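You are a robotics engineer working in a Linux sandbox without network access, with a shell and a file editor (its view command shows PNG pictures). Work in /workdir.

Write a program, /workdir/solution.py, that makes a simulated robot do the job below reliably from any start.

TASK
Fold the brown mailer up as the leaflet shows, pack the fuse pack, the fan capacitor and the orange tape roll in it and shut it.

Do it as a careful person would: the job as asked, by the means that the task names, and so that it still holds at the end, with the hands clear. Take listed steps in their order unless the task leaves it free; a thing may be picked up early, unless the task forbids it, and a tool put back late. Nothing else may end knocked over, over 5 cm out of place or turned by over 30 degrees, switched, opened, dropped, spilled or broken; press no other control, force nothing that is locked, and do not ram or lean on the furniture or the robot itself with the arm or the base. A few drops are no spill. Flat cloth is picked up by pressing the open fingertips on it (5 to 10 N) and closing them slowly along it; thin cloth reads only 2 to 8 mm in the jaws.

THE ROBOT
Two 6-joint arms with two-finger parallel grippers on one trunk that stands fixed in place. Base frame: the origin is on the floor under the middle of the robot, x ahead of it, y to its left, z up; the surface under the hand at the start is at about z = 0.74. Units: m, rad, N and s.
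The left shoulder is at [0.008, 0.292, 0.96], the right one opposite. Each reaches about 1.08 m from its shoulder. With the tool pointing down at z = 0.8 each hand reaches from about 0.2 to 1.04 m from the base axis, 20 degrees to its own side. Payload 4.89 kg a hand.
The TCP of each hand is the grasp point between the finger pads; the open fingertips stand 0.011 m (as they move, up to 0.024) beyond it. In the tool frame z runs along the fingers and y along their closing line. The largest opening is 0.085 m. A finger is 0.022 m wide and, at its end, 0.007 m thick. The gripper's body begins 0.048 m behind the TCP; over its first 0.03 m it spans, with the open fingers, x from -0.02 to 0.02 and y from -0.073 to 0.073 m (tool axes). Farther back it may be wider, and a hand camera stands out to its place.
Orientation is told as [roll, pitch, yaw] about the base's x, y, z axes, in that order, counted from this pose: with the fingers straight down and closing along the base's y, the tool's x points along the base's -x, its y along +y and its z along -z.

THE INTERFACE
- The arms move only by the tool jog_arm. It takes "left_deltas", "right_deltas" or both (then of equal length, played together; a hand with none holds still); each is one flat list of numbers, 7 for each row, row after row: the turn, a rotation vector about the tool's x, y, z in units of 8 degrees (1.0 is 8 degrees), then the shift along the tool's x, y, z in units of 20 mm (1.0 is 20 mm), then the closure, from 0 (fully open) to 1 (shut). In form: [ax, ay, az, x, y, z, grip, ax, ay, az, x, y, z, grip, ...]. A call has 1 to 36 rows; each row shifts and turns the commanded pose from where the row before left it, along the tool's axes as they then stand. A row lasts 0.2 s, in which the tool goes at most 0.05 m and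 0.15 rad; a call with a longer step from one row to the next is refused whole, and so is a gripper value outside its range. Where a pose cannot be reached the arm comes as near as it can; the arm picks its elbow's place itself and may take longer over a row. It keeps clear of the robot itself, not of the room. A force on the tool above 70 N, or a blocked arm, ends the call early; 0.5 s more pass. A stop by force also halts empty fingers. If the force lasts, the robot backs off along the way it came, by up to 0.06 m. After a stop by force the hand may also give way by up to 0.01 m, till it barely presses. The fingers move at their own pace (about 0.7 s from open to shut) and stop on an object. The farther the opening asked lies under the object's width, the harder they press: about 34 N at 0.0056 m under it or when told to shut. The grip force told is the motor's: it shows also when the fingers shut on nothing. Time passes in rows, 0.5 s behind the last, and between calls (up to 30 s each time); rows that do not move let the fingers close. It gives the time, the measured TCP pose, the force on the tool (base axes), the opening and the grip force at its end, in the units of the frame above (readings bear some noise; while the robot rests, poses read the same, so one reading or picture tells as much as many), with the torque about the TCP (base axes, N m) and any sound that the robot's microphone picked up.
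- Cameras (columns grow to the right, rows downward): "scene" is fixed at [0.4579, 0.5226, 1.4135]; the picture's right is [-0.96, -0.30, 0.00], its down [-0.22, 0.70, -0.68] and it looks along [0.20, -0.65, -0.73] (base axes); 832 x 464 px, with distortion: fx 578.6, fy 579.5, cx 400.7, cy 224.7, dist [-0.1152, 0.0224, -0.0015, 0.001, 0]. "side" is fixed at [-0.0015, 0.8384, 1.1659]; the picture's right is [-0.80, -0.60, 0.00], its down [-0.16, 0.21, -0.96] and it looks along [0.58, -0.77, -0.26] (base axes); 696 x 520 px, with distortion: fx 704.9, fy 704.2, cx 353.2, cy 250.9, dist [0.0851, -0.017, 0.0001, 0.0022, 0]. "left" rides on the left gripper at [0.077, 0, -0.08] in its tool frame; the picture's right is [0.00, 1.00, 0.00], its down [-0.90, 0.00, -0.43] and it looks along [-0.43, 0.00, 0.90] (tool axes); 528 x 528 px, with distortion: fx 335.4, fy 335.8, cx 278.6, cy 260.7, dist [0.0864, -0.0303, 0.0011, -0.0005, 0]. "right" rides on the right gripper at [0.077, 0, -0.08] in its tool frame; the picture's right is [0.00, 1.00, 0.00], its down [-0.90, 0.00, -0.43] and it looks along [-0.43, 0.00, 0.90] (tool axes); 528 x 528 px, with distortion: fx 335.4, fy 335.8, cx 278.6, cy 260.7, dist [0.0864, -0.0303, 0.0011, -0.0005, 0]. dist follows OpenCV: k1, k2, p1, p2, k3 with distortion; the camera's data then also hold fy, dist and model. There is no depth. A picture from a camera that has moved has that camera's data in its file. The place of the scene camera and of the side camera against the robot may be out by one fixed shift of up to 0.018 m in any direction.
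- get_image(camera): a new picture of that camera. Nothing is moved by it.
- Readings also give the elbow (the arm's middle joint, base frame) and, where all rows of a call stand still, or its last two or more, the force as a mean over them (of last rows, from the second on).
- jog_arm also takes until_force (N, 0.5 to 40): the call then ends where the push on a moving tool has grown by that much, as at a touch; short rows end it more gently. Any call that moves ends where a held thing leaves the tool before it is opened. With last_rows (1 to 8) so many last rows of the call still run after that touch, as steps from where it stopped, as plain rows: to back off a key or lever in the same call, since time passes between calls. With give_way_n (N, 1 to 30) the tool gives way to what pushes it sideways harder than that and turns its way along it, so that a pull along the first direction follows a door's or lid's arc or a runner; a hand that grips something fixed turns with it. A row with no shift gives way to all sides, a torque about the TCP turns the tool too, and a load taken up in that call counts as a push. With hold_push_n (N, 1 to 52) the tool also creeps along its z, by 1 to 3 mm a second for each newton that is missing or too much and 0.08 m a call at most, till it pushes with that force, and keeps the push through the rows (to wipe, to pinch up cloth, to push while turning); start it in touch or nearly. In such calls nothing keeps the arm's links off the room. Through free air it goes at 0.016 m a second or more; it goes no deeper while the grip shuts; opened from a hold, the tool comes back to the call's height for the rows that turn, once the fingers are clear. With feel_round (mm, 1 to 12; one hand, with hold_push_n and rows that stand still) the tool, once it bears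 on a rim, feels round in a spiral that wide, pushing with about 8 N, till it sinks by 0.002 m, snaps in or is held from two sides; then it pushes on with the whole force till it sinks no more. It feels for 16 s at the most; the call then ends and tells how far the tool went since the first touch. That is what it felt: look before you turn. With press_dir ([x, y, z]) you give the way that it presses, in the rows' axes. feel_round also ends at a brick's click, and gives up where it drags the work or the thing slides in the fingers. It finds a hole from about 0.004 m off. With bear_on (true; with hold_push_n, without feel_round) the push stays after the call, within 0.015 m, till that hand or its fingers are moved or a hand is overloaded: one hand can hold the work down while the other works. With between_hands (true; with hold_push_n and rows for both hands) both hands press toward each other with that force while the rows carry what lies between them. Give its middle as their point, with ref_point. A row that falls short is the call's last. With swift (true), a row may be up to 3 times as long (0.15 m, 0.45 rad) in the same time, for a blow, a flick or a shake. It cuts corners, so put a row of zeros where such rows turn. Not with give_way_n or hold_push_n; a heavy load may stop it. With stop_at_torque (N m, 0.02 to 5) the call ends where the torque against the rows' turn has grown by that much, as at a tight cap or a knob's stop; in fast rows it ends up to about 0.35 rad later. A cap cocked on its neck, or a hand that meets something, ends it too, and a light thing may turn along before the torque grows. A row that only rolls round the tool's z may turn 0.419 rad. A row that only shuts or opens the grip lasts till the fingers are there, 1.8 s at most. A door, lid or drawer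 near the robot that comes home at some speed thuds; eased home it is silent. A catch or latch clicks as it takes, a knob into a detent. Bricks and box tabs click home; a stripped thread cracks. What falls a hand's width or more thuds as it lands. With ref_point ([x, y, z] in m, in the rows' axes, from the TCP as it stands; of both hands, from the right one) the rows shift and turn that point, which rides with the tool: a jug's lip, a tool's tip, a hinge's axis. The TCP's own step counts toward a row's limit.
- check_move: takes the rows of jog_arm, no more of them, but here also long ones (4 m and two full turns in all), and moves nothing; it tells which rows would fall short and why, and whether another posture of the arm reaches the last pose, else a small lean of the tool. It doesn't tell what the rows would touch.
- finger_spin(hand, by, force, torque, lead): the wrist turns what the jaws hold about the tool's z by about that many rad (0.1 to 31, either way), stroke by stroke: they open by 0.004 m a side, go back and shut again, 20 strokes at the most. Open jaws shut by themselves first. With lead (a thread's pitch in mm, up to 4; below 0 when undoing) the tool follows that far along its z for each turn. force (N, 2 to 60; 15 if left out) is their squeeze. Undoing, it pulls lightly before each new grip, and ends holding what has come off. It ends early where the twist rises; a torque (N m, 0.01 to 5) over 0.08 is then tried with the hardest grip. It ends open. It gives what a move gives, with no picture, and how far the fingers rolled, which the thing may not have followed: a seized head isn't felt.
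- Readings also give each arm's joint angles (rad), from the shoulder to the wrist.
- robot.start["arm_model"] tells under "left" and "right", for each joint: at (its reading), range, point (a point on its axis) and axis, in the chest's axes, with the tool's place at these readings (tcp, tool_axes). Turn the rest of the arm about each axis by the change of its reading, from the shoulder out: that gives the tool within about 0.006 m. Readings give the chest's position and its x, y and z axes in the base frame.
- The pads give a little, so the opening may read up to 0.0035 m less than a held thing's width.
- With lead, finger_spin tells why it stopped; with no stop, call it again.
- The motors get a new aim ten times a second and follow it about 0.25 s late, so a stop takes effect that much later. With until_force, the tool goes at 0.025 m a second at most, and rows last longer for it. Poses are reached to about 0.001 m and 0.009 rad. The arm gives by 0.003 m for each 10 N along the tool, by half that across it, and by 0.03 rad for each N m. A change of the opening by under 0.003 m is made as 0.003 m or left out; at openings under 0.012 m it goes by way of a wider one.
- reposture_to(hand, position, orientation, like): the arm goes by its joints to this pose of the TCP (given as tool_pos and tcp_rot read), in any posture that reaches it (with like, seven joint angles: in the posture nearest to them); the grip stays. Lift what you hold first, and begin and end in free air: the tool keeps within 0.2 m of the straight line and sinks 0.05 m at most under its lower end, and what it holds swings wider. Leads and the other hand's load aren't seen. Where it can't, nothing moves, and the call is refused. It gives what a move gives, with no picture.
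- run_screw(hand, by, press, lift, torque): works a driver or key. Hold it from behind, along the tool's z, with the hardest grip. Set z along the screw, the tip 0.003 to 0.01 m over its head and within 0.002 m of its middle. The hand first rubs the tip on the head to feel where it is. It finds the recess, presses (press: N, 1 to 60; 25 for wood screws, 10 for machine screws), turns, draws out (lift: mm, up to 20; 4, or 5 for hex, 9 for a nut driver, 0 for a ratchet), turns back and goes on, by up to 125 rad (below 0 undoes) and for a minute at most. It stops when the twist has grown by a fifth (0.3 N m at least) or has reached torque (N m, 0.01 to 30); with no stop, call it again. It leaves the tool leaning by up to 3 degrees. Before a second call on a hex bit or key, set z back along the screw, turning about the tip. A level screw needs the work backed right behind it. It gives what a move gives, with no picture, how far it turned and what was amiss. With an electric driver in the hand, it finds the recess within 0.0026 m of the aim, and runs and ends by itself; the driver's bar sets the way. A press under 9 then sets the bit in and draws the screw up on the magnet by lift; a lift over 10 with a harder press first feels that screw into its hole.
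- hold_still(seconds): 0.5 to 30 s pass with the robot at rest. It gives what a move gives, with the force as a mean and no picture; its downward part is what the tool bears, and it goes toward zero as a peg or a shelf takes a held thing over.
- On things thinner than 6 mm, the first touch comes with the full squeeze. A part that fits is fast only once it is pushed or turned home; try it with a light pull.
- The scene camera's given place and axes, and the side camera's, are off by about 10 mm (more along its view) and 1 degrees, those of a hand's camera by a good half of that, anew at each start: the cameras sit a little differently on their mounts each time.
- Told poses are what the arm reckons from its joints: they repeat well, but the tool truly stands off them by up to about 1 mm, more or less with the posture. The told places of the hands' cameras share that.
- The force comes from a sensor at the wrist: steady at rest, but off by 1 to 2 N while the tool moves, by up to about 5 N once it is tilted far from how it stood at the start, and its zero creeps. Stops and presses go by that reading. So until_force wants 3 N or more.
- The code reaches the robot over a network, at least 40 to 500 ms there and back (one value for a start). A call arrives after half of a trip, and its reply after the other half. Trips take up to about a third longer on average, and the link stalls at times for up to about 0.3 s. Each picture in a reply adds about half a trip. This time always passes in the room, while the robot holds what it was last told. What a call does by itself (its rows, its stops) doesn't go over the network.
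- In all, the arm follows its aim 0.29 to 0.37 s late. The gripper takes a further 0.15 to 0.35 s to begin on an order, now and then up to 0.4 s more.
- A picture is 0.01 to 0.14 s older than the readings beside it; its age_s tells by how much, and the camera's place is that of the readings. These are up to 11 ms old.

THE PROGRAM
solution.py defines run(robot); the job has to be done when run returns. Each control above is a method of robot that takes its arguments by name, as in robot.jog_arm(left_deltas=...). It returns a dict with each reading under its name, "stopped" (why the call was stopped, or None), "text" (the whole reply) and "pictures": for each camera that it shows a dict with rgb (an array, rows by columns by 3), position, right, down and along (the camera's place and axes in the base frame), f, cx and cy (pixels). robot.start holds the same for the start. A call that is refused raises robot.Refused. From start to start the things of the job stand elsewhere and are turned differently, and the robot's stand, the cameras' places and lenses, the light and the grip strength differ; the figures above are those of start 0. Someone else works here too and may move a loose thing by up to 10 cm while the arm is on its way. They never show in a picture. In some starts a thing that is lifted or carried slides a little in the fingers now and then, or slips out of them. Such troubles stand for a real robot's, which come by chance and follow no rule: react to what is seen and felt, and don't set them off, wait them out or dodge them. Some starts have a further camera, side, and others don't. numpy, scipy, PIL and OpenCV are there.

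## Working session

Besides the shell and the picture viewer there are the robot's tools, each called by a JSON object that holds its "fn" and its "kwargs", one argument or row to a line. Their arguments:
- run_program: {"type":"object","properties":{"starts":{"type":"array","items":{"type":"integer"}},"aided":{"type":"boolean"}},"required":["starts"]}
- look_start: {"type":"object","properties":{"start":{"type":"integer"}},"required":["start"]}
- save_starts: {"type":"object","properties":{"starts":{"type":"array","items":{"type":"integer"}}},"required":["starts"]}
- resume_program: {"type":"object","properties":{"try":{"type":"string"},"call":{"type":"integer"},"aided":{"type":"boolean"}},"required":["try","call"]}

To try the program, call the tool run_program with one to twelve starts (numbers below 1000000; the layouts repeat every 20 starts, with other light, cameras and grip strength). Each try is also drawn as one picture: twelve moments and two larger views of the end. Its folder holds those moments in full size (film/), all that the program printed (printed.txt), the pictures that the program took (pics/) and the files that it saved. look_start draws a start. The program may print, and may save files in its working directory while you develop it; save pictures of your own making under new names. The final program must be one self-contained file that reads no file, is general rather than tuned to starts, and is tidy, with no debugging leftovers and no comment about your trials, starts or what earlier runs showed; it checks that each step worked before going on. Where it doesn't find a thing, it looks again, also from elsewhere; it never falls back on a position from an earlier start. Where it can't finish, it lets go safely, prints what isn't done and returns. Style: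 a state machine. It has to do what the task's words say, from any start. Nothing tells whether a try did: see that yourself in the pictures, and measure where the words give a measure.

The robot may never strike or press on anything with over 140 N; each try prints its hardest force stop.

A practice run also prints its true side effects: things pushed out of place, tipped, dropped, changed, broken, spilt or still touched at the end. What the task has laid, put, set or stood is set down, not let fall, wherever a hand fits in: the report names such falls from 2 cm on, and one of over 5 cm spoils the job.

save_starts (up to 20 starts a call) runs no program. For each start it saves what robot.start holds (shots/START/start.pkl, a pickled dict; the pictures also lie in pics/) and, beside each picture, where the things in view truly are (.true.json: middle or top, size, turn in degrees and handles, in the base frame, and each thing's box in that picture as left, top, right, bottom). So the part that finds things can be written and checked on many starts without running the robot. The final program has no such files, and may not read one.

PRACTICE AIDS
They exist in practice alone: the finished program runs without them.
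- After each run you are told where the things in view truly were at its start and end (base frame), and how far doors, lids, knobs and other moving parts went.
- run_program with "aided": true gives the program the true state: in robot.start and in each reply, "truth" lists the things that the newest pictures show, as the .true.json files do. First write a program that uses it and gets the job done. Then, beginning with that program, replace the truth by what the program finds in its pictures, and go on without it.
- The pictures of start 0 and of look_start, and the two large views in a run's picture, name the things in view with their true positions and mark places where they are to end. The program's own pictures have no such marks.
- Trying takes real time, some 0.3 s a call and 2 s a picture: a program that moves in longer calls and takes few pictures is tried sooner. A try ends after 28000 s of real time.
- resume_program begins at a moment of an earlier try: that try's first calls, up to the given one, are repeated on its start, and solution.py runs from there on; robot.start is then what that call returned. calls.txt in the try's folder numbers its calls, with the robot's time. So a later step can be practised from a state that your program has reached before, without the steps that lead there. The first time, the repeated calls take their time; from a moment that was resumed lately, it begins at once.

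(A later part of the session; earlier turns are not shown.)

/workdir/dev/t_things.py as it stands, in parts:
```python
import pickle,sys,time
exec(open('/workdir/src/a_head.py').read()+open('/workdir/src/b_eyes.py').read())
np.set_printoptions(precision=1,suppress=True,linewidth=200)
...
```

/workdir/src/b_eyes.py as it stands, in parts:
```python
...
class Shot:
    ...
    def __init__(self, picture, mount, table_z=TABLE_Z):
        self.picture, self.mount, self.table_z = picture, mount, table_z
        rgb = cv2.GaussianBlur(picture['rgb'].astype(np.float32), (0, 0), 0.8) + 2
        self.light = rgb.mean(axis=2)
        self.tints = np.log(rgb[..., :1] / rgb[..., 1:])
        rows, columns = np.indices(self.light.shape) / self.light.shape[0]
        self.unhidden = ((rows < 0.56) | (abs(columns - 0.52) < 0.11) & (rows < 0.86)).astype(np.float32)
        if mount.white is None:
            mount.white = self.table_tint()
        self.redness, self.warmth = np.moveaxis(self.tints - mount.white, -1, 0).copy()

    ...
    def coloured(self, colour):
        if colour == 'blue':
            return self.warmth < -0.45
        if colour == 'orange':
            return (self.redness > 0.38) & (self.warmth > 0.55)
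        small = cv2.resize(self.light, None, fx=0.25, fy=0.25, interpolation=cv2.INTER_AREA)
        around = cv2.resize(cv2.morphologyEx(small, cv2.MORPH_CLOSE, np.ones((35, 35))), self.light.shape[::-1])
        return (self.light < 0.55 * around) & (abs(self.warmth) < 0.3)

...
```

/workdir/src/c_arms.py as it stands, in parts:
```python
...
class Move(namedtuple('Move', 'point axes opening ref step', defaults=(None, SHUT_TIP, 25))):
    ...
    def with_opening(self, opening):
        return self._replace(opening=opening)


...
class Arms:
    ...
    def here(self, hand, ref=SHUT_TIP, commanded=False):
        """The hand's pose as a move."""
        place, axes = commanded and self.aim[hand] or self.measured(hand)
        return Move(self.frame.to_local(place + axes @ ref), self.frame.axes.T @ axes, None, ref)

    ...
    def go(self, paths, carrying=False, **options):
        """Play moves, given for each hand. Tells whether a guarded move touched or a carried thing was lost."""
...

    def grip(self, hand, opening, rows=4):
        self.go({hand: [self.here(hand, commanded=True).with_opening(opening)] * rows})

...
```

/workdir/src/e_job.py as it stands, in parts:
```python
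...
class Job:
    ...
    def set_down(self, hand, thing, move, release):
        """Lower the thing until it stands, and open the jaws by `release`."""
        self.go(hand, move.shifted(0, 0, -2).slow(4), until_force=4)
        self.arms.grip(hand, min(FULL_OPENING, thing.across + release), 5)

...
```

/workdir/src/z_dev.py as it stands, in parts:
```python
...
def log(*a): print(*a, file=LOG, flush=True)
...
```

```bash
        """Bend an ear or a wing right over, so that it springs back to square."""
        self.go(hand, *(place(angle) for angle in (*range(start, 46, 11), *range(60, 151, 15), 160, 170, 170, 170)))
        self.arms.wait(2)
        clear = place(60, 8)
        self.go(hand, *(place(angle) for angle in range(150, 74, -15)), clear, clear.shifted(80 * SIDE[hand], 0, 30))

    def fold_ears(self, hand):
        side = SIDE[hand]
        for wall, start in ((1, -55), (-1, 0)):
            behind = on_ear(side, wall, start, 15)
            self.go(hand, behind.shifted(70 * side, 20 * wall, 40), behind.shifted(20 * side, 10 * wall, 10), behind)
            self.bend_flap(hand, lambda angle, gap=0: on_ear(side, wall, angle, gap), start)
            self.go(hand, self.arms.here(hand)._replace(point=(200 * side, -20, 120)))

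    def roll_side(self, hand):
        """Raise the outer wall, bend the inner wall down over the ears and press its tabs into their slots."""
        arms, side, holder = self.arms, SIDE[hand], OTHER[hand]
        flap = SideFlap(side)
        level = arms.here(holder, commanded=True).slow(6)
        pivot, tilt = vec(-244 if side > 0 else 95, 0, 0), turn('y', -4 * side)
        tilted = level._replace(point=pivot + tilt @ (level.point - pivot) + (0, 0, 3), axes=tilt @ level.axes)
        outside = Move((290 * side, 0, 60), leaning(side, 50), 0)
        arms.go({holder: tilted, hand: outside})
        self.go(hand, outside._replace(point=(275 * side, 0, 8)), outside._replace(point=(236 * side, 0, 8)))
        self.go(hand, *(flap.on_inner_wall(0, angle / 2, distance, 50, opening).shifted(0, 0, 26)
                        for angle, distance, opening in ((0, 60, 0), (15, 60, 0), (30, 60, 10), (45, 58, 20),
                                                         (60, 54, 30), (75, 50, 40), (90, 45, 50), (100, 42, 50))))
        self.go(hand, flap.low(185, 14), flap.low(170, 11), flap.low(154, 11))
        self.go(holder, level)
        self.go(hand, *map(flap.on_outer_wall, (15, 22, 30, 38, 45, 52, 60, 67, 75, 80, 85, 89)))
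        for folds in ((35, 40, 45, 50, 55), (60, 65, 70), (75, 80)):
            self.go(hand, *map(flap.squeeze, folds))
        for place in ((82, 15, 28, 3), (85, 15, 20, 2), (88, 15, 13), (WALL_X, 16, 0), (WALL_X, 10, 0)):
            self.go(hand, *[flap.astride(*place)] * 3)
        self.check_hold(hand, 9, 'rolled side wall')
        arms.back_out(hand, 22, 75)
        top = Move((88 * side, 0, 92), leaning(side, 0), 0)
        arms.heard = ''
        self.go(hand, *[top] * 4, top.shifted(0, 0, -14), top.shifted(0, 0, -28).slow(3))
        self.go(hand, top.shifted(0, 0, 8))
        if 'click' not in arms.heard:
            raise Trouble('the tabs did not click home')

    def hold_side(self, hand):
        """Take the side wall between the jaws."""
        side = SIDE[hand]
        hold = Move((WALL_X * side, -16, 50), leaning(side, 0, 25), 30)
        self.go(hand, hold.shifted(0, -23, 60), hold.shifted(0, -23, 50), hold)
        self.arms.grip(hand, 0, 5)
        self.check_hold(hand, 9, 'side wall')

    def right_ears(self):
        self.fold_ears('right')
        self.straighten_back_wall()
        return 'right_side'

    def right_side(self):
        self.roll_side('right')
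        return 'left_ears'

    def left_ears(self):
        hold = Move((WALL_X, 5, 38), leaning(1, 0, 20), 30)
        self.go('right', *[hold.shifted(0, 0, 62)] * 3, hold)
        self.arms.grip('right', 0, 5)
        self.check_hold('right', 9, 'side wall')
        self.arms.back_out('left', 25, 70, Move((-200, -80, 150), leaning(-1, 52), 0))
        self.fold_ears('left')
        return 'left_side'

    def left_side(self):
        self.roll_side('left')
        self.home('left')
        self.arms.back_out('right', 28, 70)
        self.home('right')
        return 'pack'

    # ------------------------------------------------------------ packing

    def look_into_box(self, hand):
        """Find the open box anew by its rim. Gives the places of the things that lie in it."""
        self.use(WORLD)
        view = viewpoint(self.box.to_world(vec(0, -20, 400)), self.box.yaw + 90, 12)
        self.go(hand, view.shifted(0, -150 * SIDE[hand], 0))
        shot = self.look({hand: view})[0]
        box, agreeing = fit_edges([shot], self.box, RIM_EDGES)
        self.rim = agreeing  #DEV
        if agreeing < 30:
            raise Trouble('the box was not found')
        self.box = box
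        found = {thing: shot.sightings(thing, box, (84, 52), floor=CARD) for thing in THINGS}
        self.home(hand)
        return {thing: min(sightings)[1] for thing, sightings in found.items() if sightings}

    def pack(self):
        self.rounds += 1
        inside = self.look_into_box('right')
        self.inside = inside  #DEV
        missing = [thing for thing in SLOTS if thing not in inside]
        if not missing:
            return 'wings'
        if self.rounds > 24:
            raise Trouble(f'the {missing[0].name} could not be packed')
        self.scan()
        self.home(*HANDS)
        if missing[0] in self.places:
            self.put_in(missing[0])
        return 'pack'

    def put_in(self, thing):
        hand, (x, y) = self.hand_for(thing), SLOTS[thing]
        side, lean = SIDE[hand], 16 if y > 0 else 0
        held = self.pick(hand, thing, lean)
        if held:
            beside = vec(250 * side, -20, 0)
            height = self.carrying_height(thing, self.box.to_world(beside))
            self.go(hand, held.shifted(0, 0, height).slow(8), carrying=True)
            self.use(self.box)
            down = Move((x, y, held.point[2] + CARD), leaning(side, 0, lean), None, held.ref, 15)
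            z = held.point[2]
            way = ((*beside[:2], z + height), (150 * side, -20, z + 88), (x, min(y, 0), z + 88), (x, y - 2, z + 62),
                   (x, y - 2, z + 28))
            if not self.go(hand, *(down._replace(point=point) for point in way), carrying=True):
                self.set_down(hand, thing, down, 6)
                if thing == TAPE:
                    self.push_aside(hand, thing, down)
            self.go(hand, self.arms.here(hand)._replace(point=(x, min(y, 0), 125)))
            self.go(hand, self.arms.here(hand).shifted(200 * side, -30, 60))
        self.home(hand)

    def push_aside(self, hand, thing, down):
        """The jaws are too wide to set a thing down near a side wall, so a fingertip pushes it there."""
        x, y, _ = down.point
        reach = thing.across / 2 + 13
        tip = Move((x - reach - 4, y, 32), down.axes, 0, step=10)
        self.go(hand, down.shifted(0, 0, 28), *[tip._replace(point=(x - 10, y, 32))] * 4, tip)
        if not self.go(hand, tip.shifted(0, 0, -24), until_force=5):
            self.go(hand, tip._replace(point=(TAPE_PUSHED_TO - reach, y, 8), step=4))
            self.go(hand, tip._replace(point=(TAPE_PUSHED_TO - reach - 5, y, 8)))

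    # ------------------------------------------------------------ wings, tuck flap and lid

    def wings(self):
        self.use(self.box)
        for hand in HANDS:
            side, holder = SIDE[hand], OTHER[hand]
            self.go(holder, Move((-150 * side, -56, 140), leaning(-side, 0, 25), 30))
            self.hold_side(holder)
            if hand == 'right':
                self.arms.back_out(hand, 28, 55, Move((200 * side, 0, 170), leaning(side, 50), 0))
            behind = on_wing(side, -25, 10)
            self.go(hand, behind.shifted(70 * side, 0, 20), behind)
            self.bend_flap(hand, lambda angle, gap=0: on_wing(side, angle, gap), -25)
        return 'tuck'

    def tuck(self):
        self.go('right', Move((150, 60, 280), tool((sin(25), 0, cos(25)), RIGHT), 70))
        self.go('right', tuck_grip(82, 0, 70, 100), tuck_grip(82, 0, 70), *[tuck_grip(82, 0)] * 5)
        self.check_hold('right', CARD, 'tuck flap')
        self.go('right', *(tuck_grip(*angles) for angles in np.linspace((82, 0), (55, 95), 13)[1:]))
        self.arms.wait(2)
        self.go('right', *(tuck_grip(*angles) for angles in np.linspace((55, 95), (88, 52), 6)[1:]))
        self.go('right', *[tuck_grip(88, 52, 40)] * 3, tuck_grip(88, 52, 40, 95))
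        return 'shut'

    def shut(self):
        arms = self.arms
        axes = leaning(-1, 45)
        pin = Move((-91.5, 0, 72), axes, 30, tips(30, finger_toward(axes, RIGHT)))
        arms.back_out('left', 28, 55, Move((-150, -20, 150), axes, 30))
        self.go('left', pin.shifted(-18, 0, 28), pin.shifted(0, 0, 9), pin.slow(3))
        arms.bear_down('left', 25)
        behind = behind_lid(68, 12)
        self.go('right', behind._replace(point=(200, 60, 260)), behind.shifted(110, 10, 30), behind)
        self.go('right', *map(behind_lid, (80, 90, 100, 110, 120, 130, 136, 136)))
        self.go('right', arms.here('right').shifted(0, 20, 50))
        first = over_tuck_crease(65, 30).slow(25)
        self.go('right', first.shifted(0, 10, 30), first)
        for stage in (((55, 40), (45, 50)), ((45, 65), (45, 80)), ((45, 92), (45, 104)), ((45, 116),),
                      ((37, 116, 44), (30, 114, 42))):
            self.go('right', *(over_tuck_crease(*place) for place in stage))
        self.go('right', on_lid(28, 30, 60, 30), on_lid(22, 15, 60, 30))
        self.go('right', on_lid(15, 5), on_lid(8), on_lid(3), on_lid(0), on_lid(-2), on_lid(-2))
        arms.wait(5)
        self.go('right', on_lid(0).shifted(0, 0, 60).slow(25))
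        self.go('left', arms.here('left').shifted(0, 0, 25).slow(8), arms.here('left').shifted(-60, 0, 90))
        self.home(*HANDS)
        return None


def run(robot):
    Job(robot).run()
E
cat > z_dev.py <<'E'


# ======== development wrapper ========
import pickle, sys, base64, traceback
np.set_printoptions(precision=0, suppress=True, linewidth=250)
LOG = open('log.txt', 'w')
def log(*a): print(*a, file=LOG, flush=True)
SH = {'front wall': 'F', 'back wall': 'B', 'lid': 'L', 'tuck flap': 'T'}
for s_ in HANDS:
    for k_, v_ in {'front ear': 'fe', 'back ear': 'be', 'outer wall': 'o', 'wall top': 't', 'inner wall': 'i', 'lid wing': 'w'}.items(): SH[s_ + ' ' + k_] = s_[0] + v_
def I(v): return '[' + ' '.join(str(int(round(float(x)))) for x in v) + ']'
class Proxy:
    def __init__(s, rb): s.rb = rb; s.start = rb.start; s.Refused = rb.Refused; s.n = 0; s.th = {}; s.now = {}; s.note(rb.start)
    def note(s, r):
        if r.get('truth'): s.now = {t['name']: t for t in r['truth']}; s.th.update(s.now)
    def __getattr__(s, k):
        f = getattr(s.rb, k)
        def g(**kw):
            s.n += 1
            try: r = f(**kw)
            except s.Refused as e: log('REFUSED', e); raise
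            s.note(r)
            if k == 'get_image':
                p = r['pictures'][kw['camera']]; log(s.n, 'pic', kw['camera'])
                if KEEP: pickle.dump((kw['camera'], {k: v for k, v in p.items() if k != 'rgb'}, r.get('truth'), JOB.mounts[kw['camera']].__dict__ if kw['camera'] in HANDS else 0, JOB.box and tuple(JOB.box)), open(f'pic_{s.n:03d}.pkl', 'wb'))
            return r
        return g
def ang(rb, fr):
    o = ' '.join(f"{v}{rb.now['brown mailer ' + k]['now']:.0f}" for k, v in SH.items() if 'brown mailer ' + k in rb.now and abs(rb.now['brown mailer ' + k]['now']) >= 2)
    if 'brown mailer' in rb.now and fr:
        m = rb.now['brown mailer']; o += f" |{I(fr.to_local(vec(*m['centre']) * 1e3 - (0, 0, 740)))} y{wrap(m['yaw'] - fr.yaw):.0f} t{m['tilt']}"
    return o
def report(s, paths):
    f = sys._getframe(2)
    while f.f_code.co_name in ('go', 'grip', 'look', 'bear_down', 'back_out'): f = f.f_back
    ex = ' '.join(l for l in s.reading['text'].split('\n') if not l.startswith(('time_s', 'left_', 'right_', 'chest', 'stops so far', 'left joints', 'right joints')))
    ex = ex.replace('the force on the tool changed by as much as was asked; the commanded pose now lies on the row', 'TOUCH').split("'s line")[0][:200]
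    o = ' '.join(f"{h[0]}{I(s.here(h, m[-1].ref).point)}e{I(s.here(h, m[-1].ref).point - m[-1].point)}w{s.width(h):.1f}/{s.grip_force(h):.0f}" for h, m in paths.items())
    log(s.robot.n, f'{f.f_code.co_name}:{f.f_lineno}', o, 'F' + I(s.force('left')) + I(s.force('right')), ang(s.robot, JOB.box), ex)
Arms.report = report
def plain(x):
    if isinstance(x, Frame): return ('F', *map(float, x))
    if isinstance(x, Thing): return ('T', x.name)
    if isinstance(x, Mount): return ('M', x.error, x.white)
    if isinstance(x, dict): return {plain(k): plain(v) for k, v in x.items()}
    if isinstance(x, list): return [plain(v) for v in x]
    return x
def rich(x):
    if isinstance(x, tuple) and isinstance(x[0], str):
        if x[0] == 'F': return Frame(*x[1:])
        if x[0] == 'T': return [t for t in THINGS if t.name == x[1]][0]
        if x[0] == 'M': m = Mount(); m.error, m.white = x[1:]; return m
    if isinstance(x, dict): return {rich(k): rich(v) for k, v in x.items()}
    if isinstance(x, list): return [rich(v) for v in x]
    return x
class Stop(Exception): pass
def enter(j, state):
    rb = j.robot
    if SCENE and state not in ('survey', 'clear', 'slide', 'feel_table') and not getattr(j, 'fresh', 0): rb.get_image(camera='scene')
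    j.fresh = 0
    log(f'== {state} after call {rb.n}', 'box', j.box and I(j.box), 'edge', j.edge and I(j.edge), ang(rb, j.box), {t.name[:4]: I(p) for t, p in j.places.items()}, {k: getattr(j, k) for k in ('felt', 'rim') if hasattr(j, k)},
        {t.name[:4]: I(j.box.to_local(p.origin)[:2]) for t, p in getattr(j, 'inside', {}).items()},
        'true', {n[:4]: I(j.box.to_local(vec(*t['centre']) * 1e3 - (0, 0, 740))) for n, t in rb.th.items() if n in [x.name for x in THINGS]} if state in ('pack', 'wings') else '')
    d = dict(state=state, n=rb.n, job=plain({k: v for k, v in j.__dict__.items() if k not in ('robot', 'arms', 'shots', 'plan')}), arms=plain({k: v for k, v in j.arms.__dict__.items() if k not in ('robot', 'reading')}))
    pickle.dump(d, open(f'state_{rb.n:03d}.pkl', 'wb'))
    if state == UNTIL: raise Stop
Job.enter = enter
def run(robot):
    global JOB
    rb = Proxy(robot); JOB = j = Job(rb); first = 'survey'
    if RESUME:
        d = pickle.loads(base64.b64decode(RESUME)); j.__dict__.update(rich(d['job'])); j.arms.__dict__.update(rich(d['arms'])); rb.n = d['n']; first = d['state']; j.fresh = 1
    try: j.run(first)
    except Stop: print('dev stop')
    except Exception: traceback.print_exc(file=LOG); raise
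    log('== end', rb.n, ang(rb, j.box))
E
sed -i "s/    def run(self):\n        state = 'survey'//" e_job.py; python3 - <<'E'
s=open('/workdir/src/e_job.py').read()
s=s.replace("    def run(self):\n        state = 'survey'\n","    def run(self, state='survey'):\n")
open('/workdir/src/e_job.py','w').write(s)
E
cat > /workdir/mk.py <<'E'
#!/usr/bin/env python3
"""mk.py final | mk.py [until=STATE] [resume=DIR:CALL] [scene=0] [extra=FILE]"""
import sys,glob,base64
a=dict(x.split('=') if '=' in x else (x,1) for x in sys.argv[1:])
s=''.join(open(f).read() for f in sorted(glob.glob('/workdir/src/[a-y]_*.py')))
if 'final' in a: s=''.join(l for l in s.splitlines(True) if '#DEV' not in l)
else:
    r=None
    if 'resume' in a:
        d,c=a['resume'].split(':'); r=base64.b64encode(open(glob.glob(f'/workdir/runs/{d}*/state_{int(c):03d}.pkl')[0],'rb').read()).decode()
    s+=open('/workdir/src/z_dev.py').read()+f"\nUNTIL={a.get('until')!r}\nSCENE={a.get('scene',1)}\nKEEP=1\nRESUME={r!r}\n"
    if 'extra' in a: s+=open(a['extra']).read()
open('/workdir/solution.py','w').write(s); compile(s,'s','exec'); print(len(s.splitlines()),'lines')
E
cat > /workdir/lg <<'E'
#!/bin/bash
# lg RUNGLOB [grep pattern] [tail n] [width]
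for d in /workdir/runs/$1*; do echo "## $(basename $d): $(tail -1 $d/printed.txt | cut -c1-200)"; grep -E -- "${2:-.}" $d/log.txt | tail -${3:-60} | cut -c1-${4:-220}; done
E
chmod +x /workdir/mk.py /workdir/lg; cd /workdir; python3 dev/t_things.py | grep -E "orange|near" | head -20; ./mk.py
```

```text
    near [(0.09, array([ 0.1, -0.5, 84.3]))] [72.3 47.7]
  orange tape roll [ 483. -381.] 74.0
    near [(0.03, array([ 1.5, -1. , 45. ]))] [51.2 51.2]
    near [(0.19, array([ 2. , -1.5, 45. ]))] [41.3 48.4]
    near [(0.08, array([ -2.9,  -0. , -30.3]))] [71.8 47.7]
  orange tape roll [ 654. -429.] 76.0
    near [(0.02, array([0. , 1.5, 0. ]))] [51. 52.]
    near [(0.16, array([ 5.5,  4.3, 33.7]))] [18.2 39.9]
    near [(0.09, array([-0.1,  1.2, 86.8]))] [72.1 47.7]
  orange tape roll [ 712. -323.] 170.0
    near [(0.04, array([  1.,   0., -90.]))] [51. 51.]
    near [(0.23, array([ 0.5,  1.3, 32. ]))] [42.4 48.8]
    near [(0.09, array([ 1. ,  3.2, 14.6]))] [72.3 47.5]
  orange tape roll [ 558. -495.] 76.0
    near [(0.04, array([  0.,   0., -90.]))] [51. 51.]
    near [(0.12, array([  3.8,  -1.8, -45. ]))] [35.6 51.9]
1261 lines
```

{"fn": "run_program", "kwargs": {
  "starts": [3],
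  "aided": true
}}

```text
start 3: the program ran to its end; ended at 801 s after 431 calls; force stops 0; side effects: none; picture: runs/038_start3/film.png
truly, at the start (base frame, m): brown mailer middle [0.502, -0.002, 0.741], turned -92.0 degrees; fuse pack middle [0.675, 0.303, 0.749], turned -14.0 degrees; brown mailer inside top [0.506, -0.002, 0.743], turned -92.0 degrees; fan capacitor middle [0.686, -0.216, 0.749], turned 53.0 degrees; orange tape roll middle [0.462, -0.308, 0.749], turned -75.0 degrees; brown mailer left lid wing middle [0.684, 0.102, 0.741], turned to 0.0 degrees (shut 90.0, open 0.0); brown mailer left back ear middle [0.594, 0.109, 0.741], turned to 0.0 degrees (shut 90.0, open 0.0); brown mailer left inner wall middle [0.508, 0.207, 0.741], turned to 0.0 degrees (shut 90.0, open 0.0); brown mailer left wall top middle [0.507, 0.168, 0.741], turned to 0.0 degrees (shut 90.0, open 0.0); brown mailer left outer wall middle [0.506, 0.128, 0.741], turned to -0.0 degrees (shut 90.0, open 0.0); brown mailer lid middle [0.682, -0.007, 0.741], turned to -0.0 degrees (shut 90.0, open 0.0); brown mailer tuck flap middle [0.767, -0.01, 0.741], turned to -0.0 degrees (shut 90.0, open 0.0); brown mailer back wall middle [0.593, -0.005, 0.741], turned to -0.0 degrees (shut 90.0, open 0.0); mailer leaflet middle [0.956, 0.023, 0.873], turned -94.0 degrees; brown mailer left front ear middle [0.416, 0.114, 0.741], turned to -0.0 degrees (shut 90.0, open 0.0); brown mailer right inner wall middle [0.496, -0.211, 0.741], turned to 0.0 degrees (shut 90.0, open 0.0)
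truly, at the end (base frame, m): brown mailer middle [0.56, 0.0, 0.742], turned -90.0 degrees; fuse pack middle [0.696, 0.332, 0.749], turned 0.0 degrees; brown mailer inside top [0.564, 0.001, 0.743], turned -90.0 degrees; fan capacitor middle [0.75, -0.308, 0.749], turned 91.0 degrees; orange tape roll middle [0.541, -0.043, 0.752], turned -76.0 degrees; brown mailer left lid wing middle [0.622, 0.11, 0.866], turned to 0.0 degrees (shut 90.0, open 0.0); brown mailer right lid wing middle [0.622, -0.108, 0.866], turned to 0.2 degrees (shut 90.0, open 0.0); brown mailer left wall top middle [0.56, 0.091, 0.814], turned to 94.8 degrees (shut 90.0, open 0.0); brown mailer right wall top middle [0.56, -0.09, 0.815], turned to 77.9 degrees (shut 90.0, open 0.0); brown mailer left front ear middle [0.529, 0.09, 0.777], turned to 89.5 degrees (shut 90.0, open 0.0); brown mailer right front ear middle [0.53, -0.09, 0.777], turned to 89.5 degrees (shut 90.0, open 0.0); brown mailer left outer wall middle [0.56, 0.094, 0.778], turned to 89.7 degrees (shut 90.0, open 0.0); brown mailer right outer wall middle [0.56, -0.093, 0.778], turned to 89.7 degrees (shut 90.0, open 0.0); brown mailer left inner wall middle [0.56, 0.087, 0.778], turned to 85.5 degrees (shut 90.0, open 0.0); brown mailer right inner wall middle [0.56, -0.086, 0.78], turned to 101.4 degrees (shut 90.0, open 0.0); brown mailer left back ear middle [0.59, 0.091, 0.777], turned to 89.5 degrees (shut 90.0, open 0.0)
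truly, parts that move: brown mailer left lid wing turns from 90 (shut) to 0 (open) degrees: 0 at the start, 0 to 0 on the way, 0 at the end; brown mailer left back ear turns from 90 (shut) to 0 (open) degrees: 0 at the start, -12.4 to 169.2 on the way, 89.5 at the end; brown mailer left inner wall turns from 90 (shut) to 0 (open) degrees: 0 at the start, 0 to 109.3 on the way, 85.5 at the end; brown mailer left wall top turns from 90 (shut) to 0 (open) degrees: 0 at the start, 0 to 99.1 on the way, 94.8 at the end; brown mailer left outer wall turns from 90 (shut) to 0 (open) degrees: -0 at the start, -2.7 to 90.5 on the way, 89.7 at the end; brown mailer lid turns from 90 (shut) to 0 (open) degrees: -0 at the start, -21.3 to 1.7 on the way, -7 at the end; brown mailer tuck flap turns from 90 (shut) to 0 (open) degrees: -0 at the start, -1 to -0 on the way, -0.9 at the end; brown mailer back wall turns from 90 (shut) to 0 (open) degrees: -0 at the start, -0 to 149 on the way, 89.2 at the end
Not done: stopped at "pack" because the orange tape roll could not be packed.
```

```bash
cd /workdir; grep -v " pic " runs/038_start3/log.txt | sed -E 's/ (l|r)(fe|be|o)(8[5-9]|9[0-9])//g' | awk 'NR<=42' | cut -c1-200; echo ...; grep "==" runs/038_start3/log.txt | head -14 | tail -8| cut -c1-330; grep -n -E "roll_side" runs/038_start3/log.txt | grep -E "w(9|1[0-9])\.|heard" | cut -c1-220; ls runs/038_start3/pics | tail -5; tail -2 runs/038_start3/calls.txt; tail -1 runs/038_start3/log.txt
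```

```text
== survey after call 0 box None edge None  {} {} {} true 
1 scan:727 l[560 270 560]e[0 0 0]w85.3/0 r[559 -271 560]e[-1 -1 0]w85.3/0 F[-1 0 -1][0 0 1]  
4 scan:727 l[641 269 520]e[1 -1 0]w85.3/0 r[640 -271 521]e[0 -1 1]w85.3/0 F[-1 0 0][0 0 0]  
== feel_table after call 6 box [503 -1 -91] edge [352 0 0]  |[1 -1 1] y-1 t0 {'fuse': '[669 305 -14]', 'oran': '[462 -306 -90]', 'fan ': '[691 -217 -37]'} {} {} true 
7 home:719 r[480 -379 280]e[0 1 0]w85.3/0 F[0 0 -1][0 0 0]  |[1 -1 1] y-1 t0 
8 feel_table:760 l[0 0 62]e[0 0 0]w0.0/19 F[-1 0 0][0 0 0]  |[1 -1 1] y-1 t0 
9 feel_table:761 l[0 0 3]e[0 0 21]w0.0/13 F[0 0 1][0 1 0]  |[1 -1 1] y-1 t0 stopped in row 15 (left hand): TOUCH
11 feel_table:766 l[0 0 82]e[0 0 0]w0.0/19 F[0 0 -1][0 1 0]  |[1 -1 1] y-1 t0 
== survey after call 11 box [503 -1 -91] edge [352 0 0]  |[1 -1 1] y-1 t0 {'fuse': '[669 305 -14]', 'oran': '[462 -306 -90]', 'fan ': '[691 -217 -37]'} {'felt': (np.float64(-0.09979600035302427), arra
12 scan:727 l[560 273 559]e[0 3 -1]w85.3/0 r[560 -269 559]e[0 1 -1]w85.3/0 F[-1 0 -1][0 0 1]  |[1 -1 1] y-1 t0 
15 scan:727 l[640 269 520]e[0 -1 0]w85.3/0 r[640 -270 520]e[0 0 0]w85.3/0 F[0 0 0][0 0 0]  |[1 -1 1] y-1 t0 
== clear after call 17 box [503 -1 -92] edge [352 0 0]  |[1 -1 1] y-0 t0 {'fuse': '[669 305 -14]', 'oran': '[462 -306 -90]', 'fan ': '[691 -217 -36]'} {'felt': (np.float64(-0.09979600035302427), array
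18 home:719 l[480 380 280]e[0 0 0]w85.3/0 F[0 0 0][0 0 0]  |[1 -1 1] y-0 t0 
19 pick:887 r[461 -306 115]e[-1 0 0]w85.3/0 F[0 0 0][1 -1 1]  |[1 -1 1] y-0 t0 
21 pick:896 r[461 -308 32]e[0 0 1]w78.0/0 F[0 0 0][0 0 0]  |[1 -1 1] y-0 t0 
22 pick:897 r[461 -308 5]e[0 0 0]w78.0/0 F[0 0 0][0 0 0]  |[1 -1 1] y-0 t0 
23 pick:899 r[461 -308 3]e[0 0 0]w50.4/1 F[0 0 0][0 0 0]  |[1 -1 1] y-0 t0 
24 pick:899 r[461 -308 3]e[0 0 0]w50.4/17 F[0 0 0][0 0 0]  |[1 -1 1] y-0 t0 
25 set_aside:848 r[432 -345 15]e[0 -1 0]w50.4/17 F[0 0 0][1 0 0]  |[1 -1 1] y-0 t0 
26 set_down:923 r[433 -344 5]e[1 0 2]w50.4/17 F[0 0 0][0 0 0]  |[1 -1 1] y-0 t0 stopped in row 3 (right hand): TOUCH
27 set_down:924 r[433 -344 3]e[0 0 0]w76.8/0 F[0 0 0][0 0 1]  |[1 -1 1] y-0 t0 
28 set_aside:852 r[431 -344 146]e[-1 0 1]w76.8/0 F[0 0 0][0 0 0]  |[1 -1 1] y-0 t0 
29 home:719 r[480 -380 280]e[0 0 0]w85.3/0 F[-1 0 -1][0 0 0]  |[1 -1 1] y-0 t0 
30 pick:887 l[669 304 115]e[0 0 0]w85.3/0 F[-1 0 -1][0 0 0]  |[1 -1 1] y-0 t0 
32 pick:896 l[671 304 32]e[0 0 1]w71.2/0 F[0 0 0][1 0 0]  |[1 -1 1] y-0 t0 
33 pick:897 l[671 304 5]e[0 0 0]w71.2/0 F[0 0 0][0 0 0]  |[1 -1 1] y-0 t0 
34 pick:899 l[671 304 4]e[0 0 1]w44.8/3 F[0 1 0][1 0 0]  |[1 -1 1] y-0 t0 
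35 pick:899 l[671 304 4]e[0 0 1]w44.4/10 F[-1 1 0][1 0 0]  |[1 -1 1] y-0 t0 
36 set_aside:848 l[692 332 15]e[0 0 0]w44.4/10 F[0 0 -1][0 0 0]  |[1 -1 1] y-0 t0 
37 set_down:923 l[692 332 5]e[0 0 2]w44.4/10 F[0 0 0][1 0 0]  |[1 -1 1] y-0 t0 stopped in row 4 (left hand): TOUCH
38 set_down:924 l[692 332 3]e[0 0 0]w69.2/0 F[0 0 0][1 0 0]  |[1 -1 1] y-0 t0 
39 set_aside:852 l[692 332 145]e[0 0 0]w69.2/0 F[0 0 0][0 0 0]  |[1 -1 1] y-0 t0 
40 home:719 l[480 380 280]e[0 0 0]w85.3/0 F[0 0 -1][0 0 0]  |[1 -1 1] y-0 t0 
41 pick:887 r[691 -218 114]e[0 -1 -1]w85.3/0 F[0 0 0][0 0 0]  |[1 -1 1] y-0 t0 
43 pick:896 r[687 -214 31]e[0 0 0]w73.2/0 F[0 1 -1][0 0 0]  |[1 -1 1] y-0 t0 
44 pick:897 r[687 -213 5]e[0 0 0]w73.2/0 F[0 0 -1][0 0 0]  |[1 -1 1] y-0 t0 
45 pick:899 r[686 -213 3]e[0 0 0]w47.2/17 F[0 0 -1][0 0 1]  |[1 -1 1] y-0 t0 
46 set_aside:848 r[748 -308 15]e[0 0 0]w47.2/17 F[0 0 -1][0 0 0]  |[1 -1 1] y-0 t0 
47 set_down:923 r[748 -308 5]e[0 0 2]w47.2/17 F[0 0 -1][0 0 1]  |[1 -1 1] y-0 t0 stopped in row 3 (right hand): TOUCH
48 set_down:924 r[748 -308 3]e[0 0 0]w71.2/0 F[0 0 -1][0 0 0]  |[1 -1 1] y-0 t0 
49 set_aside:852 r[748 -309 145]e[0 -1 0]w71.2/0 F[0 0 -1][0 -1 0]  |[1 -1 1] y-0 t0 
== survey after call 49 box [503 -1 -92] edge [352 0 0]  |[1 -1 1] y-0 t0 {'fuse': '[692 332 0]', 'oran': '[432 -344 0]', 'fan ': '[748 -308 0]'} {'felt': (np.float64(-0.09979600035302427), array([-0.
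...
== survey after call 58 box [503 -1 -91] edge [352 0 0]  |[17 -56 2] y1 t0 {'fuse': '[696 332 0]', 'oran': '[433 -340 0]', 'fan ': '[752 -306 0]'} {'felt': (np.float64(-0.09979600035302427), array([-0., -0.,  0.]))} {} true 
== slide after call 64 box [448 -15 -90] edge [352 0 0]  |[1 -1 2] y0 t0 {'fuse': '[696 332 0]', 'oran': '[433 -342 0]', 'fan ': '[752 -308 0]'} {'felt': (np.float64(-0.09979600035302427), array([-0., -0.,  0.]))} {} true 
== survey after call 67 box [448 -15 -90] edge [352 0 0]  |[2 -8 2] y0 t0 {'fuse': '[696 332 0]', 'oran': '[433 -342 0]', 'fan ': '[752 -308 0]'} {'felt': (np.float64(-0.09979600035302427), array([-0., -0.,  0.]))} {} true 
== measure after call 74 box [441 -15 -90] edge [352 0 0]  |[2 -1 2] y-0 t0 {'fuse': '[689 333 0]', 'oran': '[434 -342 45]', 'fan ': '[751 -307 0]'} {'felt': (np.float64(-0.09979600035302427), array([-0., -0.,  0.]))} {} true 
== raise_walls after call 86 box [439 -16 -90] edge [348 0 0]  |[1 1 2] y-0 t0 {'fuse': '[689 333 0]', 'oran': '[434 -342 45]', 'fan ': '[751 -307 0]'} {'felt': (np.float64(-0.09979600035302427), array([-0., -0.,  0.]))} {} true 
== crease_back_wall after call 104 box [560 0 -90] edge [348 0 0] F90 B65 |[1 1 1] y0 t0 {'fuse': '[689 333 0]', 'oran': '[434 -342 45]', 'fan ': '[751 -307 0]'} {'felt': (np.float64(-0.09979600035302427), array([-0., -0.,  0.]))} {} true 
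== right_ears after call 112 box [560 0 -90] edge [348 0 0] F90 B84 L-7 lbe-12 rbe-12 |[1 1 1] y0 t0 {'fuse': '[689 333 0]', 'oran': '[434 -342 45]', 'fan ': '[751 -307 0]'} {'felt': (np.float64(-0.09979600035302427), array([-0., -0.,  0.]))} {} true 
== right_side after call 127 box [560 0 -90] edge [348 0 0] F90 B84 L-7 lbe-12 rfe96 |[1 1 1] y0 t0 {'fuse': '[689 333 0]', 'oran': '[434 -342 45]', 'fan ': '[751 -307 0]'} {'felt': (np.float64(-0.09979600035302427), array([-0., -0.,  0.]))} {} true 
147:140 roll_side:1023 r[87 0 15]e[-1 0 0]w15.9/7 F[3 2 -1][-2 0 2] F89 B82 lbe-12 rfe90 rbe89 ro90 rt72 ri101 |[0 1 2] y0 t0 
148:141 roll_side:1023 r[90 0 16]e[0 0 0]w9.2/9 F[1 1 -1][0 0 1] F89 B82 lbe-12 rfe90 rbe90 ro90 rt70 ri110 |[0 0 2] y0 t0 
149:142 roll_side:1023 r[89 0 15]e[0 0 5]w9.2/10 F[0 2 -1][2 -4 12] F89 B82 lbe-12 rfe90 rbe90 ro90 rt72 ri108 |[-1 1 2] y0 t0 
152:145 roll_side:1029 r[88 0 100]e[0 0 0]w0.0/18 F[0 1 -1][0 0 0] F89 B88 L-7 rfe90 rbe90 ro90 rt80 ri99 |[-1 0 2] y0 t0 heard: click, click
168:161 roll_side:1012 r[92 5 41]e[0 0 0]w9.6/23 l[-290 1 60]e[0 1 0]w0.0/18 F[1 2 0][0 1 -1] F90 B89 L-7 rfe90 rbe90 ro90 rt80 ri100 |[0 0 11] y0 t4 
172:165 roll_side:1018 r[89 5 39]e[0 0 1]w9.6/22 F[0 2 -2][1 0 0] lfe95 lbe96 lo66 rfe90 rbe90 ro90 rt79 ri101 |[-1 0 5] y0 t1 
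181:174 roll_side:1023 l[-90 1 17]e[-1 1 1]w9.2/19 F[-3 0 6][2 1 -1] lfe90 lbe90 lo90 lt71 li109 rfe90 rbe90 ro90 rt79 ri101 |[0 0 2] y0 t0 
182:175 roll_side:1023 l[-90 1 17]e[-1 1 7]w9.2/19 F[-4 -3 19][3 1 -1] lfe90 lbe90 lo90 lt73 li108 rfe90 rbe90 ro90 rt79 ri101 |[0 0 2] y0 t0 
184:177 roll_side:1028 l[-87 1 75]e[1 1 11]w0.0/18 F[0 -4 25][0 1 -2] lfe90 lbe90 lo90 lt95 li85 rfe90 rbe90 ro90 rt79 ri101 |[-1 0 2] y0 t0 heard: click, click
464_right.png
466_scene.json
466_scene.png
469_right.json
469_right.png
430 797.1 s get_image
431 800.5 s jog_arm
== end 431 lfe90 lbe90 lo90 lt95 li86 rfe90 ro90 rt78 ri101 |[1 -1 2] y-0 t0
```

```bash
cd /workdir; sed -i "s/{k: getattr(j, k) for k in ('felt', 'rim') if hasattr(j, k)},/getattr(j, 'rim', ''),/" src/z_dev.py; grep -v " pic " runs/038_start3/log.txt | sed -E 's/ (l|r)(fe|be|o|t|i)[0-9]+//g; s/\{.felt.*\)\)//' | awk '/== pack/{n++} n>=1 && n<=2' | cut -c1-250 | head -42; grep "pic right" runs/038_start3/log.txt | awk '$1>180 && $1<225' | tr '\n' ' '; ls runs/038_start3/pics | grep png | sed -n '38,62p' | tr '\n' ' '
```

```text
== pack after call 182 box [560 0 -90] edge [348 0 0] |[-1 0 2] y0 t0 {'fuse': '[689 333 0]', 'oran': '[434 -342 45]', 'fan ': '[751 -307 0]'} } {} true {'fuse': '[-332 136 9]', 'fan ': '[308 190 9]', 'oran': '[344 -126 9]'}
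183 look_into_box:1072 r[540 -149 399]e[0 1 -1]w85.3/0 F[0 0 -1][0 0 1] F90 B89 L-7 |[-1 0 2] y0 t0 
184 look_into_box:1073 r[539 0 400]e[-1 0 0]w85.3/0 F[0 1 -1][0 0 0] F90 B89 L-7 |[-1 0 2] y0 t0 
186 home:719 r[480 -380 280]e[0 0 0]w85.3/0 F[0 0 -1][0 0 0] |[1 -1 2] y-0 t0 
187 scan:727 l[561 269 559]e[1 -1 -1]w85.3/0 r[560 -270 560]e[0 0 0]w85.3/0 F[0 0 -1][0 0 1] L-7 |[1 -1 2] y-0 t0 
190 scan:727 l[639 270 521]e[-1 0 1]w85.3/0 r[640 -271 520]e[0 -1 0]w85.3/0 F[0 0 -1][0 0 0] L-7 |[1 -1 2] y-0 t0 
193 home:719 l[480 380 280]e[0 0 0]w85.3/0 r[480 -379 280]e[0 1 0]w85.3/0 F[0 0 0][0 0 0] |[1 -1 2] y-0 t0 
194 pick:887 r[434 -342 115]e[0 0 0]w85.3/0 F[0 0 0][0 0 0] F90 L-7 |[1 -1 2] y-0 t0 
196 pick:896 r[434 -344 31]e[0 0 0]w78.4/0 F[1 0 -1][0 0 1] F90 B89 |[1 -1 2] y-0 t0 
197 pick:897 r[434 -345 5]e[-1 -1 0]w78.4/0 F[0 0 0][0 0 1] F90 B89 |[1 -1 2] y-0 t0 
198 pick:899 r[434 -345 2]e[-1 -1 0]w50.4/0 F[0 0 0][0 0 0] F90 B89 |[1 -1 2] y-0 t0 
199 pick:899 r[434 -345 2]e[-1 -1 0]w50.0/18 F[0 0 0][0 0 1] F90 B89 |[1 -1 2] y-0 t0 
200 put_in:1105 r[434 -344 15]e[-1 0 0]w50.0/18 F[1 0 0][0 0 0] F90 B89 |[1 -1 2] y-0 t0 
201 put_in:1111 r[17 -21 34]e[1 1 1]w50.0/17 F[0 1 0][0 0 0] F90 B89 L-7 |[1 -1 2] y-0 t0 
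202 set_down:923 r[16 -20 8]e[0 0 2]w50.0/18 F[0 1 0][0 0 1] F90 B89 |[1 -1 2] y-0 t0 stopped in row 7 (right hand): TOUCH
203 set_down:924 r[16 -20 5]e[0 0 0]w57.6/0 F[0 1 0][0 0 1] F90 B89 |[1 -1 2] y-0 t0 
204 push_aside:1124 r[-26 -21 32]e[1 -1 0]w0.0/19 F[0 0 0][1 0 0] F90 B89 L-7 |[1 -1 2] y-0 t0 
205 push_aside:1125 r[-27 -20 8]e[0 0 0]w0.0/19 F[0 1 0][0 0 1] F90 B89 |[1 -1 2] y-0 t0 
206 push_aside:1126 r[6 -20 8]e[0 0 0]w0.0/19 F[0 1 0][0 0 1] F90 B89 |[2 -1 2] y-0 t0 
207 push_aside:1127 r[1 -20 8]e[0 0 0]w0.0/19 F[-1 0 -1][0 0 0] F90 B89 |[2 -1 2] y-0 t0 
208 put_in:1115 r[17 -20 125]e[1 0 0]w0.0/18 F[0 1 0][0 1 0] F90 B89 L-7 |[2 -1 2] y-0 t0 
209 put_in:1116 r[217 -50 184]e[0 0 -1]w0.0/19 F[0 1 0][0 1 0] F90 B89 L-7 |[2 -1 2] y-0 t0 
210 home:719 r[480 -379 280]e[0 1 0]w85.3/0 F[0 0 0][0 0 0] |[2 -1 2] y-0 t0 
== pack after call 211 box [561 2 -90] edge [348 0 0] |[2 -1 2] y-0 t0 {'fuse': '[695 334 0]', 'oran': '[434 -344 -45]', 'fan ': '[751 -304 0]'} , 'rim': 49} {} true {'fuse': '[-330 137 9]', 'fan ': '[311 188 9]', 'oran': '[44 -20 12]'}
212 look_into_box:1072 r[540 -149 399]e[0 0 -1]w85.3/0 F[0 0 0][0 0 1] F90 B89 L-7 |[2 -1 2] y-0 t0 
213 look_into_box:1073 r[540 1 399]e[-1 0 -1]w85.3/0 F[0 0 -1][0 0 1] F90 B89 L-7 |[2 -1 2] y-0 t0 
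215 home:719 r[480 -380 281]e[0 0 1]w85.3/0 F[0 0 -1][1 0 0] |[1 -1 2] y-0 t0 
216 scan:727 l[559 269 559]e[-1 -1 -1]w85.3/0 r[560 -270 560]e[0 0 0]w85.3/0 F[0 0 -1][0 0 0] L-7 |[1 -1 2] y-0 t0 
219 scan:727 l[640 270 520]e[0 0 0]w85.3/0 r[640 -270 521]e[0 0 1]w85.3/0 F[0 0 0][0 0 0] L-7 |[1 -1 2] y-0 t0 
222 home:719 l[480 380 280]e[0 0 0]w85.3/0 r[480 -380 280]e[0 0 0]w85.3/0 F[0 0 -1][1 0 0] |[1 -1 2] y-0 t0 
185 pic right 189 pic right 192 pic right 195 pic right 214 pic right 218 pic right 221 pic right 195_scene.png 219_scene.png 222_right.png 225_left.png 226_right.png 228_left.png 229_right.png 232_right.png 250_scene.png 253_right.png 256_left.png 257_right.png 259_left.png 260_right.png 262_scene.png 265_right.png 268_left.png 269_right.png 271_left.png 272_right.png 274_scene.png 277_right.png 280_left.png 281_right.png 283_left.png 
```

```bash
cd /workdir; sed -i "s/{k: v for k, v in p.items() if k != 'rgb'}/p/" src/z_dev.py; python3 - <<'E'
import cv2,numpy as np
a=[cv2.imread(f'/workdir/runs/038_start3/pics/{n}_right.png') for n in (222,253)]
cv2.imwrite('/workdir/v.png',np.hstack([cv2.resize(i[80:340,130:430],None,fx=2.4,fy=2.4,interpolation=cv2.INTER_CUBIC) for i in a]))
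f=cv2.GaussianBlur(a[1][...,::-1].astype(np.float32),(0,0),.8)+2
import pickle
m=pickle.load(open('/workdir/runs/038_start3/pic_214.pkl','rb'))[3]; print(m)
t=np.log(f[...,:1]/f[...,1:])-m['white']
np.set_printoptions(precision=2,linewidth=250,suppress=True)
print(t[188,190:370:6,0]); print(t[188,190:370:6,1]); print(f[188,190:370:6].mean(1).round())
E
```

```text
{'error': array([-0.50633682,  4.12238836,  1.03566274,  0.49682447,  0.17163708,
       -0.50684845]), 'white': array([0.09170363, 0.23349118], dtype=float32)}
[0.33 0.48 0.73 0.45 0.8  0.58 0.24 0.32 0.21 0.2  0.23 0.61 0.53 0.19 0.21 0.21 0.22 0.2  0.2  0.21 0.22 0.21 0.22 0.21 0.21 0.22 0.21 0.21 0.25 0.22]
[0.84 1.24 1.32 0.63 1.3  1.06 0.51 0.75 0.47 0.46 0.52 1.33 1.14 0.45 0.49 0.49 0.49 0.49 0.46 0.49 0.49 0.46 0.5  0.48 0.5  0.5  0.49 0.45 0.59 0.51]
[31. 21. 10.  5. 15. 66. 38. 17. 39. 40. 43. 76. 49. 53. 62. 65. 65. 69. 73. 72. 72. 71. 66. 64. 60. 57. 55. 47. 49. 64.]
```

View /workdir/v.png

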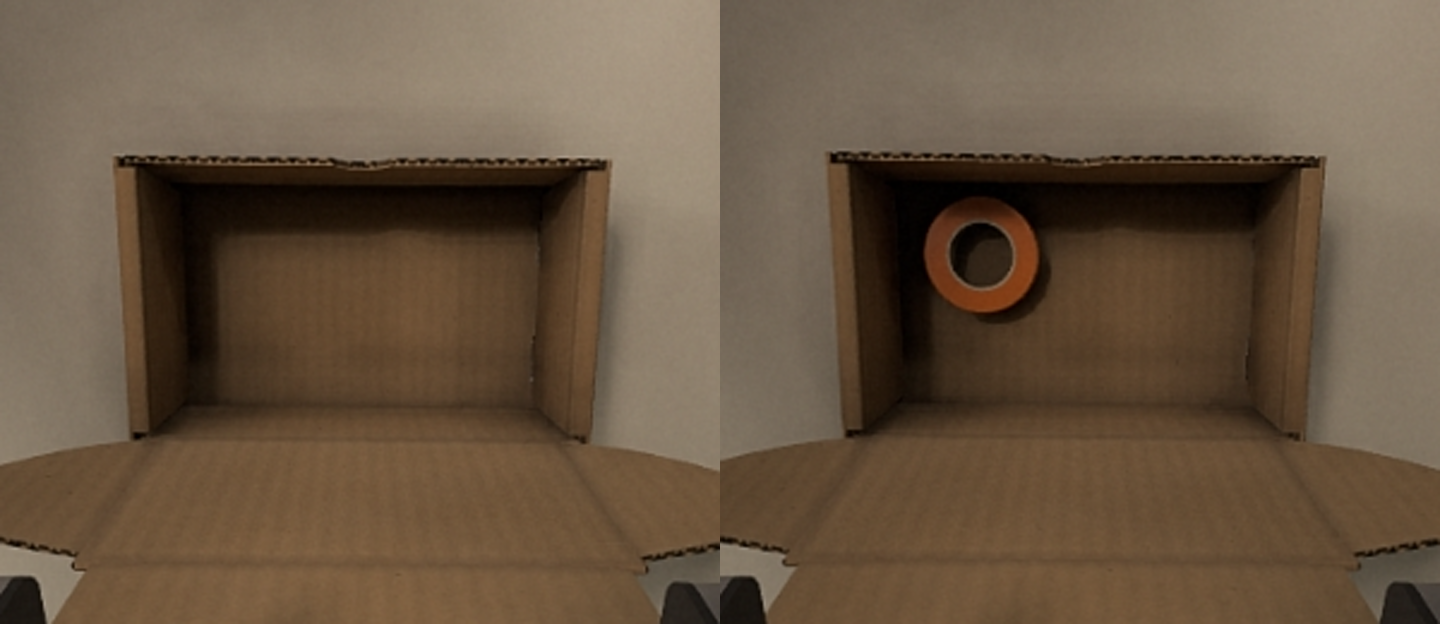

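```bash
cd /workdir; python3 - <<'E'
s=open('src/b_eyes.py').read()
s=s.replace("(0, 0), 0.8) + 2","(0, 0), 0.8) + 6")
s=s.replace("return (self.redness > 0.38) & (self.warmth > 0.55)","return (self.redness > 0.36) & (self.warmth > 0.5) & (self.light > 0.33 * np.median(self.light))")
open('src/b_eyes.py','w').write(s)
s=open('src/c_arms.py').read()
s=s.replace("""    def grip(self, hand, opening, rows=4):
        self.go({hand: [self.here(hand, commanded=True).with_opening(opening)] * rows})""","""    def grip(self, hand, opening):
        self.go({hand: [self.here(hand, commanded=True).with_opening(opening)] * 6})""")
open('src/c_arms.py','w').write(s)
s=open('src/e_job.py').read()
s=s.replace("thing.across + release), 5)","thing.across + release))").replace("grip(hand, 0, 5)","grip(hand, 0)").replace("grip('right', 0, 5)","grip('right', 0)")
s=s.replace("if self.rounds > 24:","if self.rounds > 9:")
open('src/e_job.py','w').write(s)
E
./mk.py resume=038:211
```

```text
1261 lines
```

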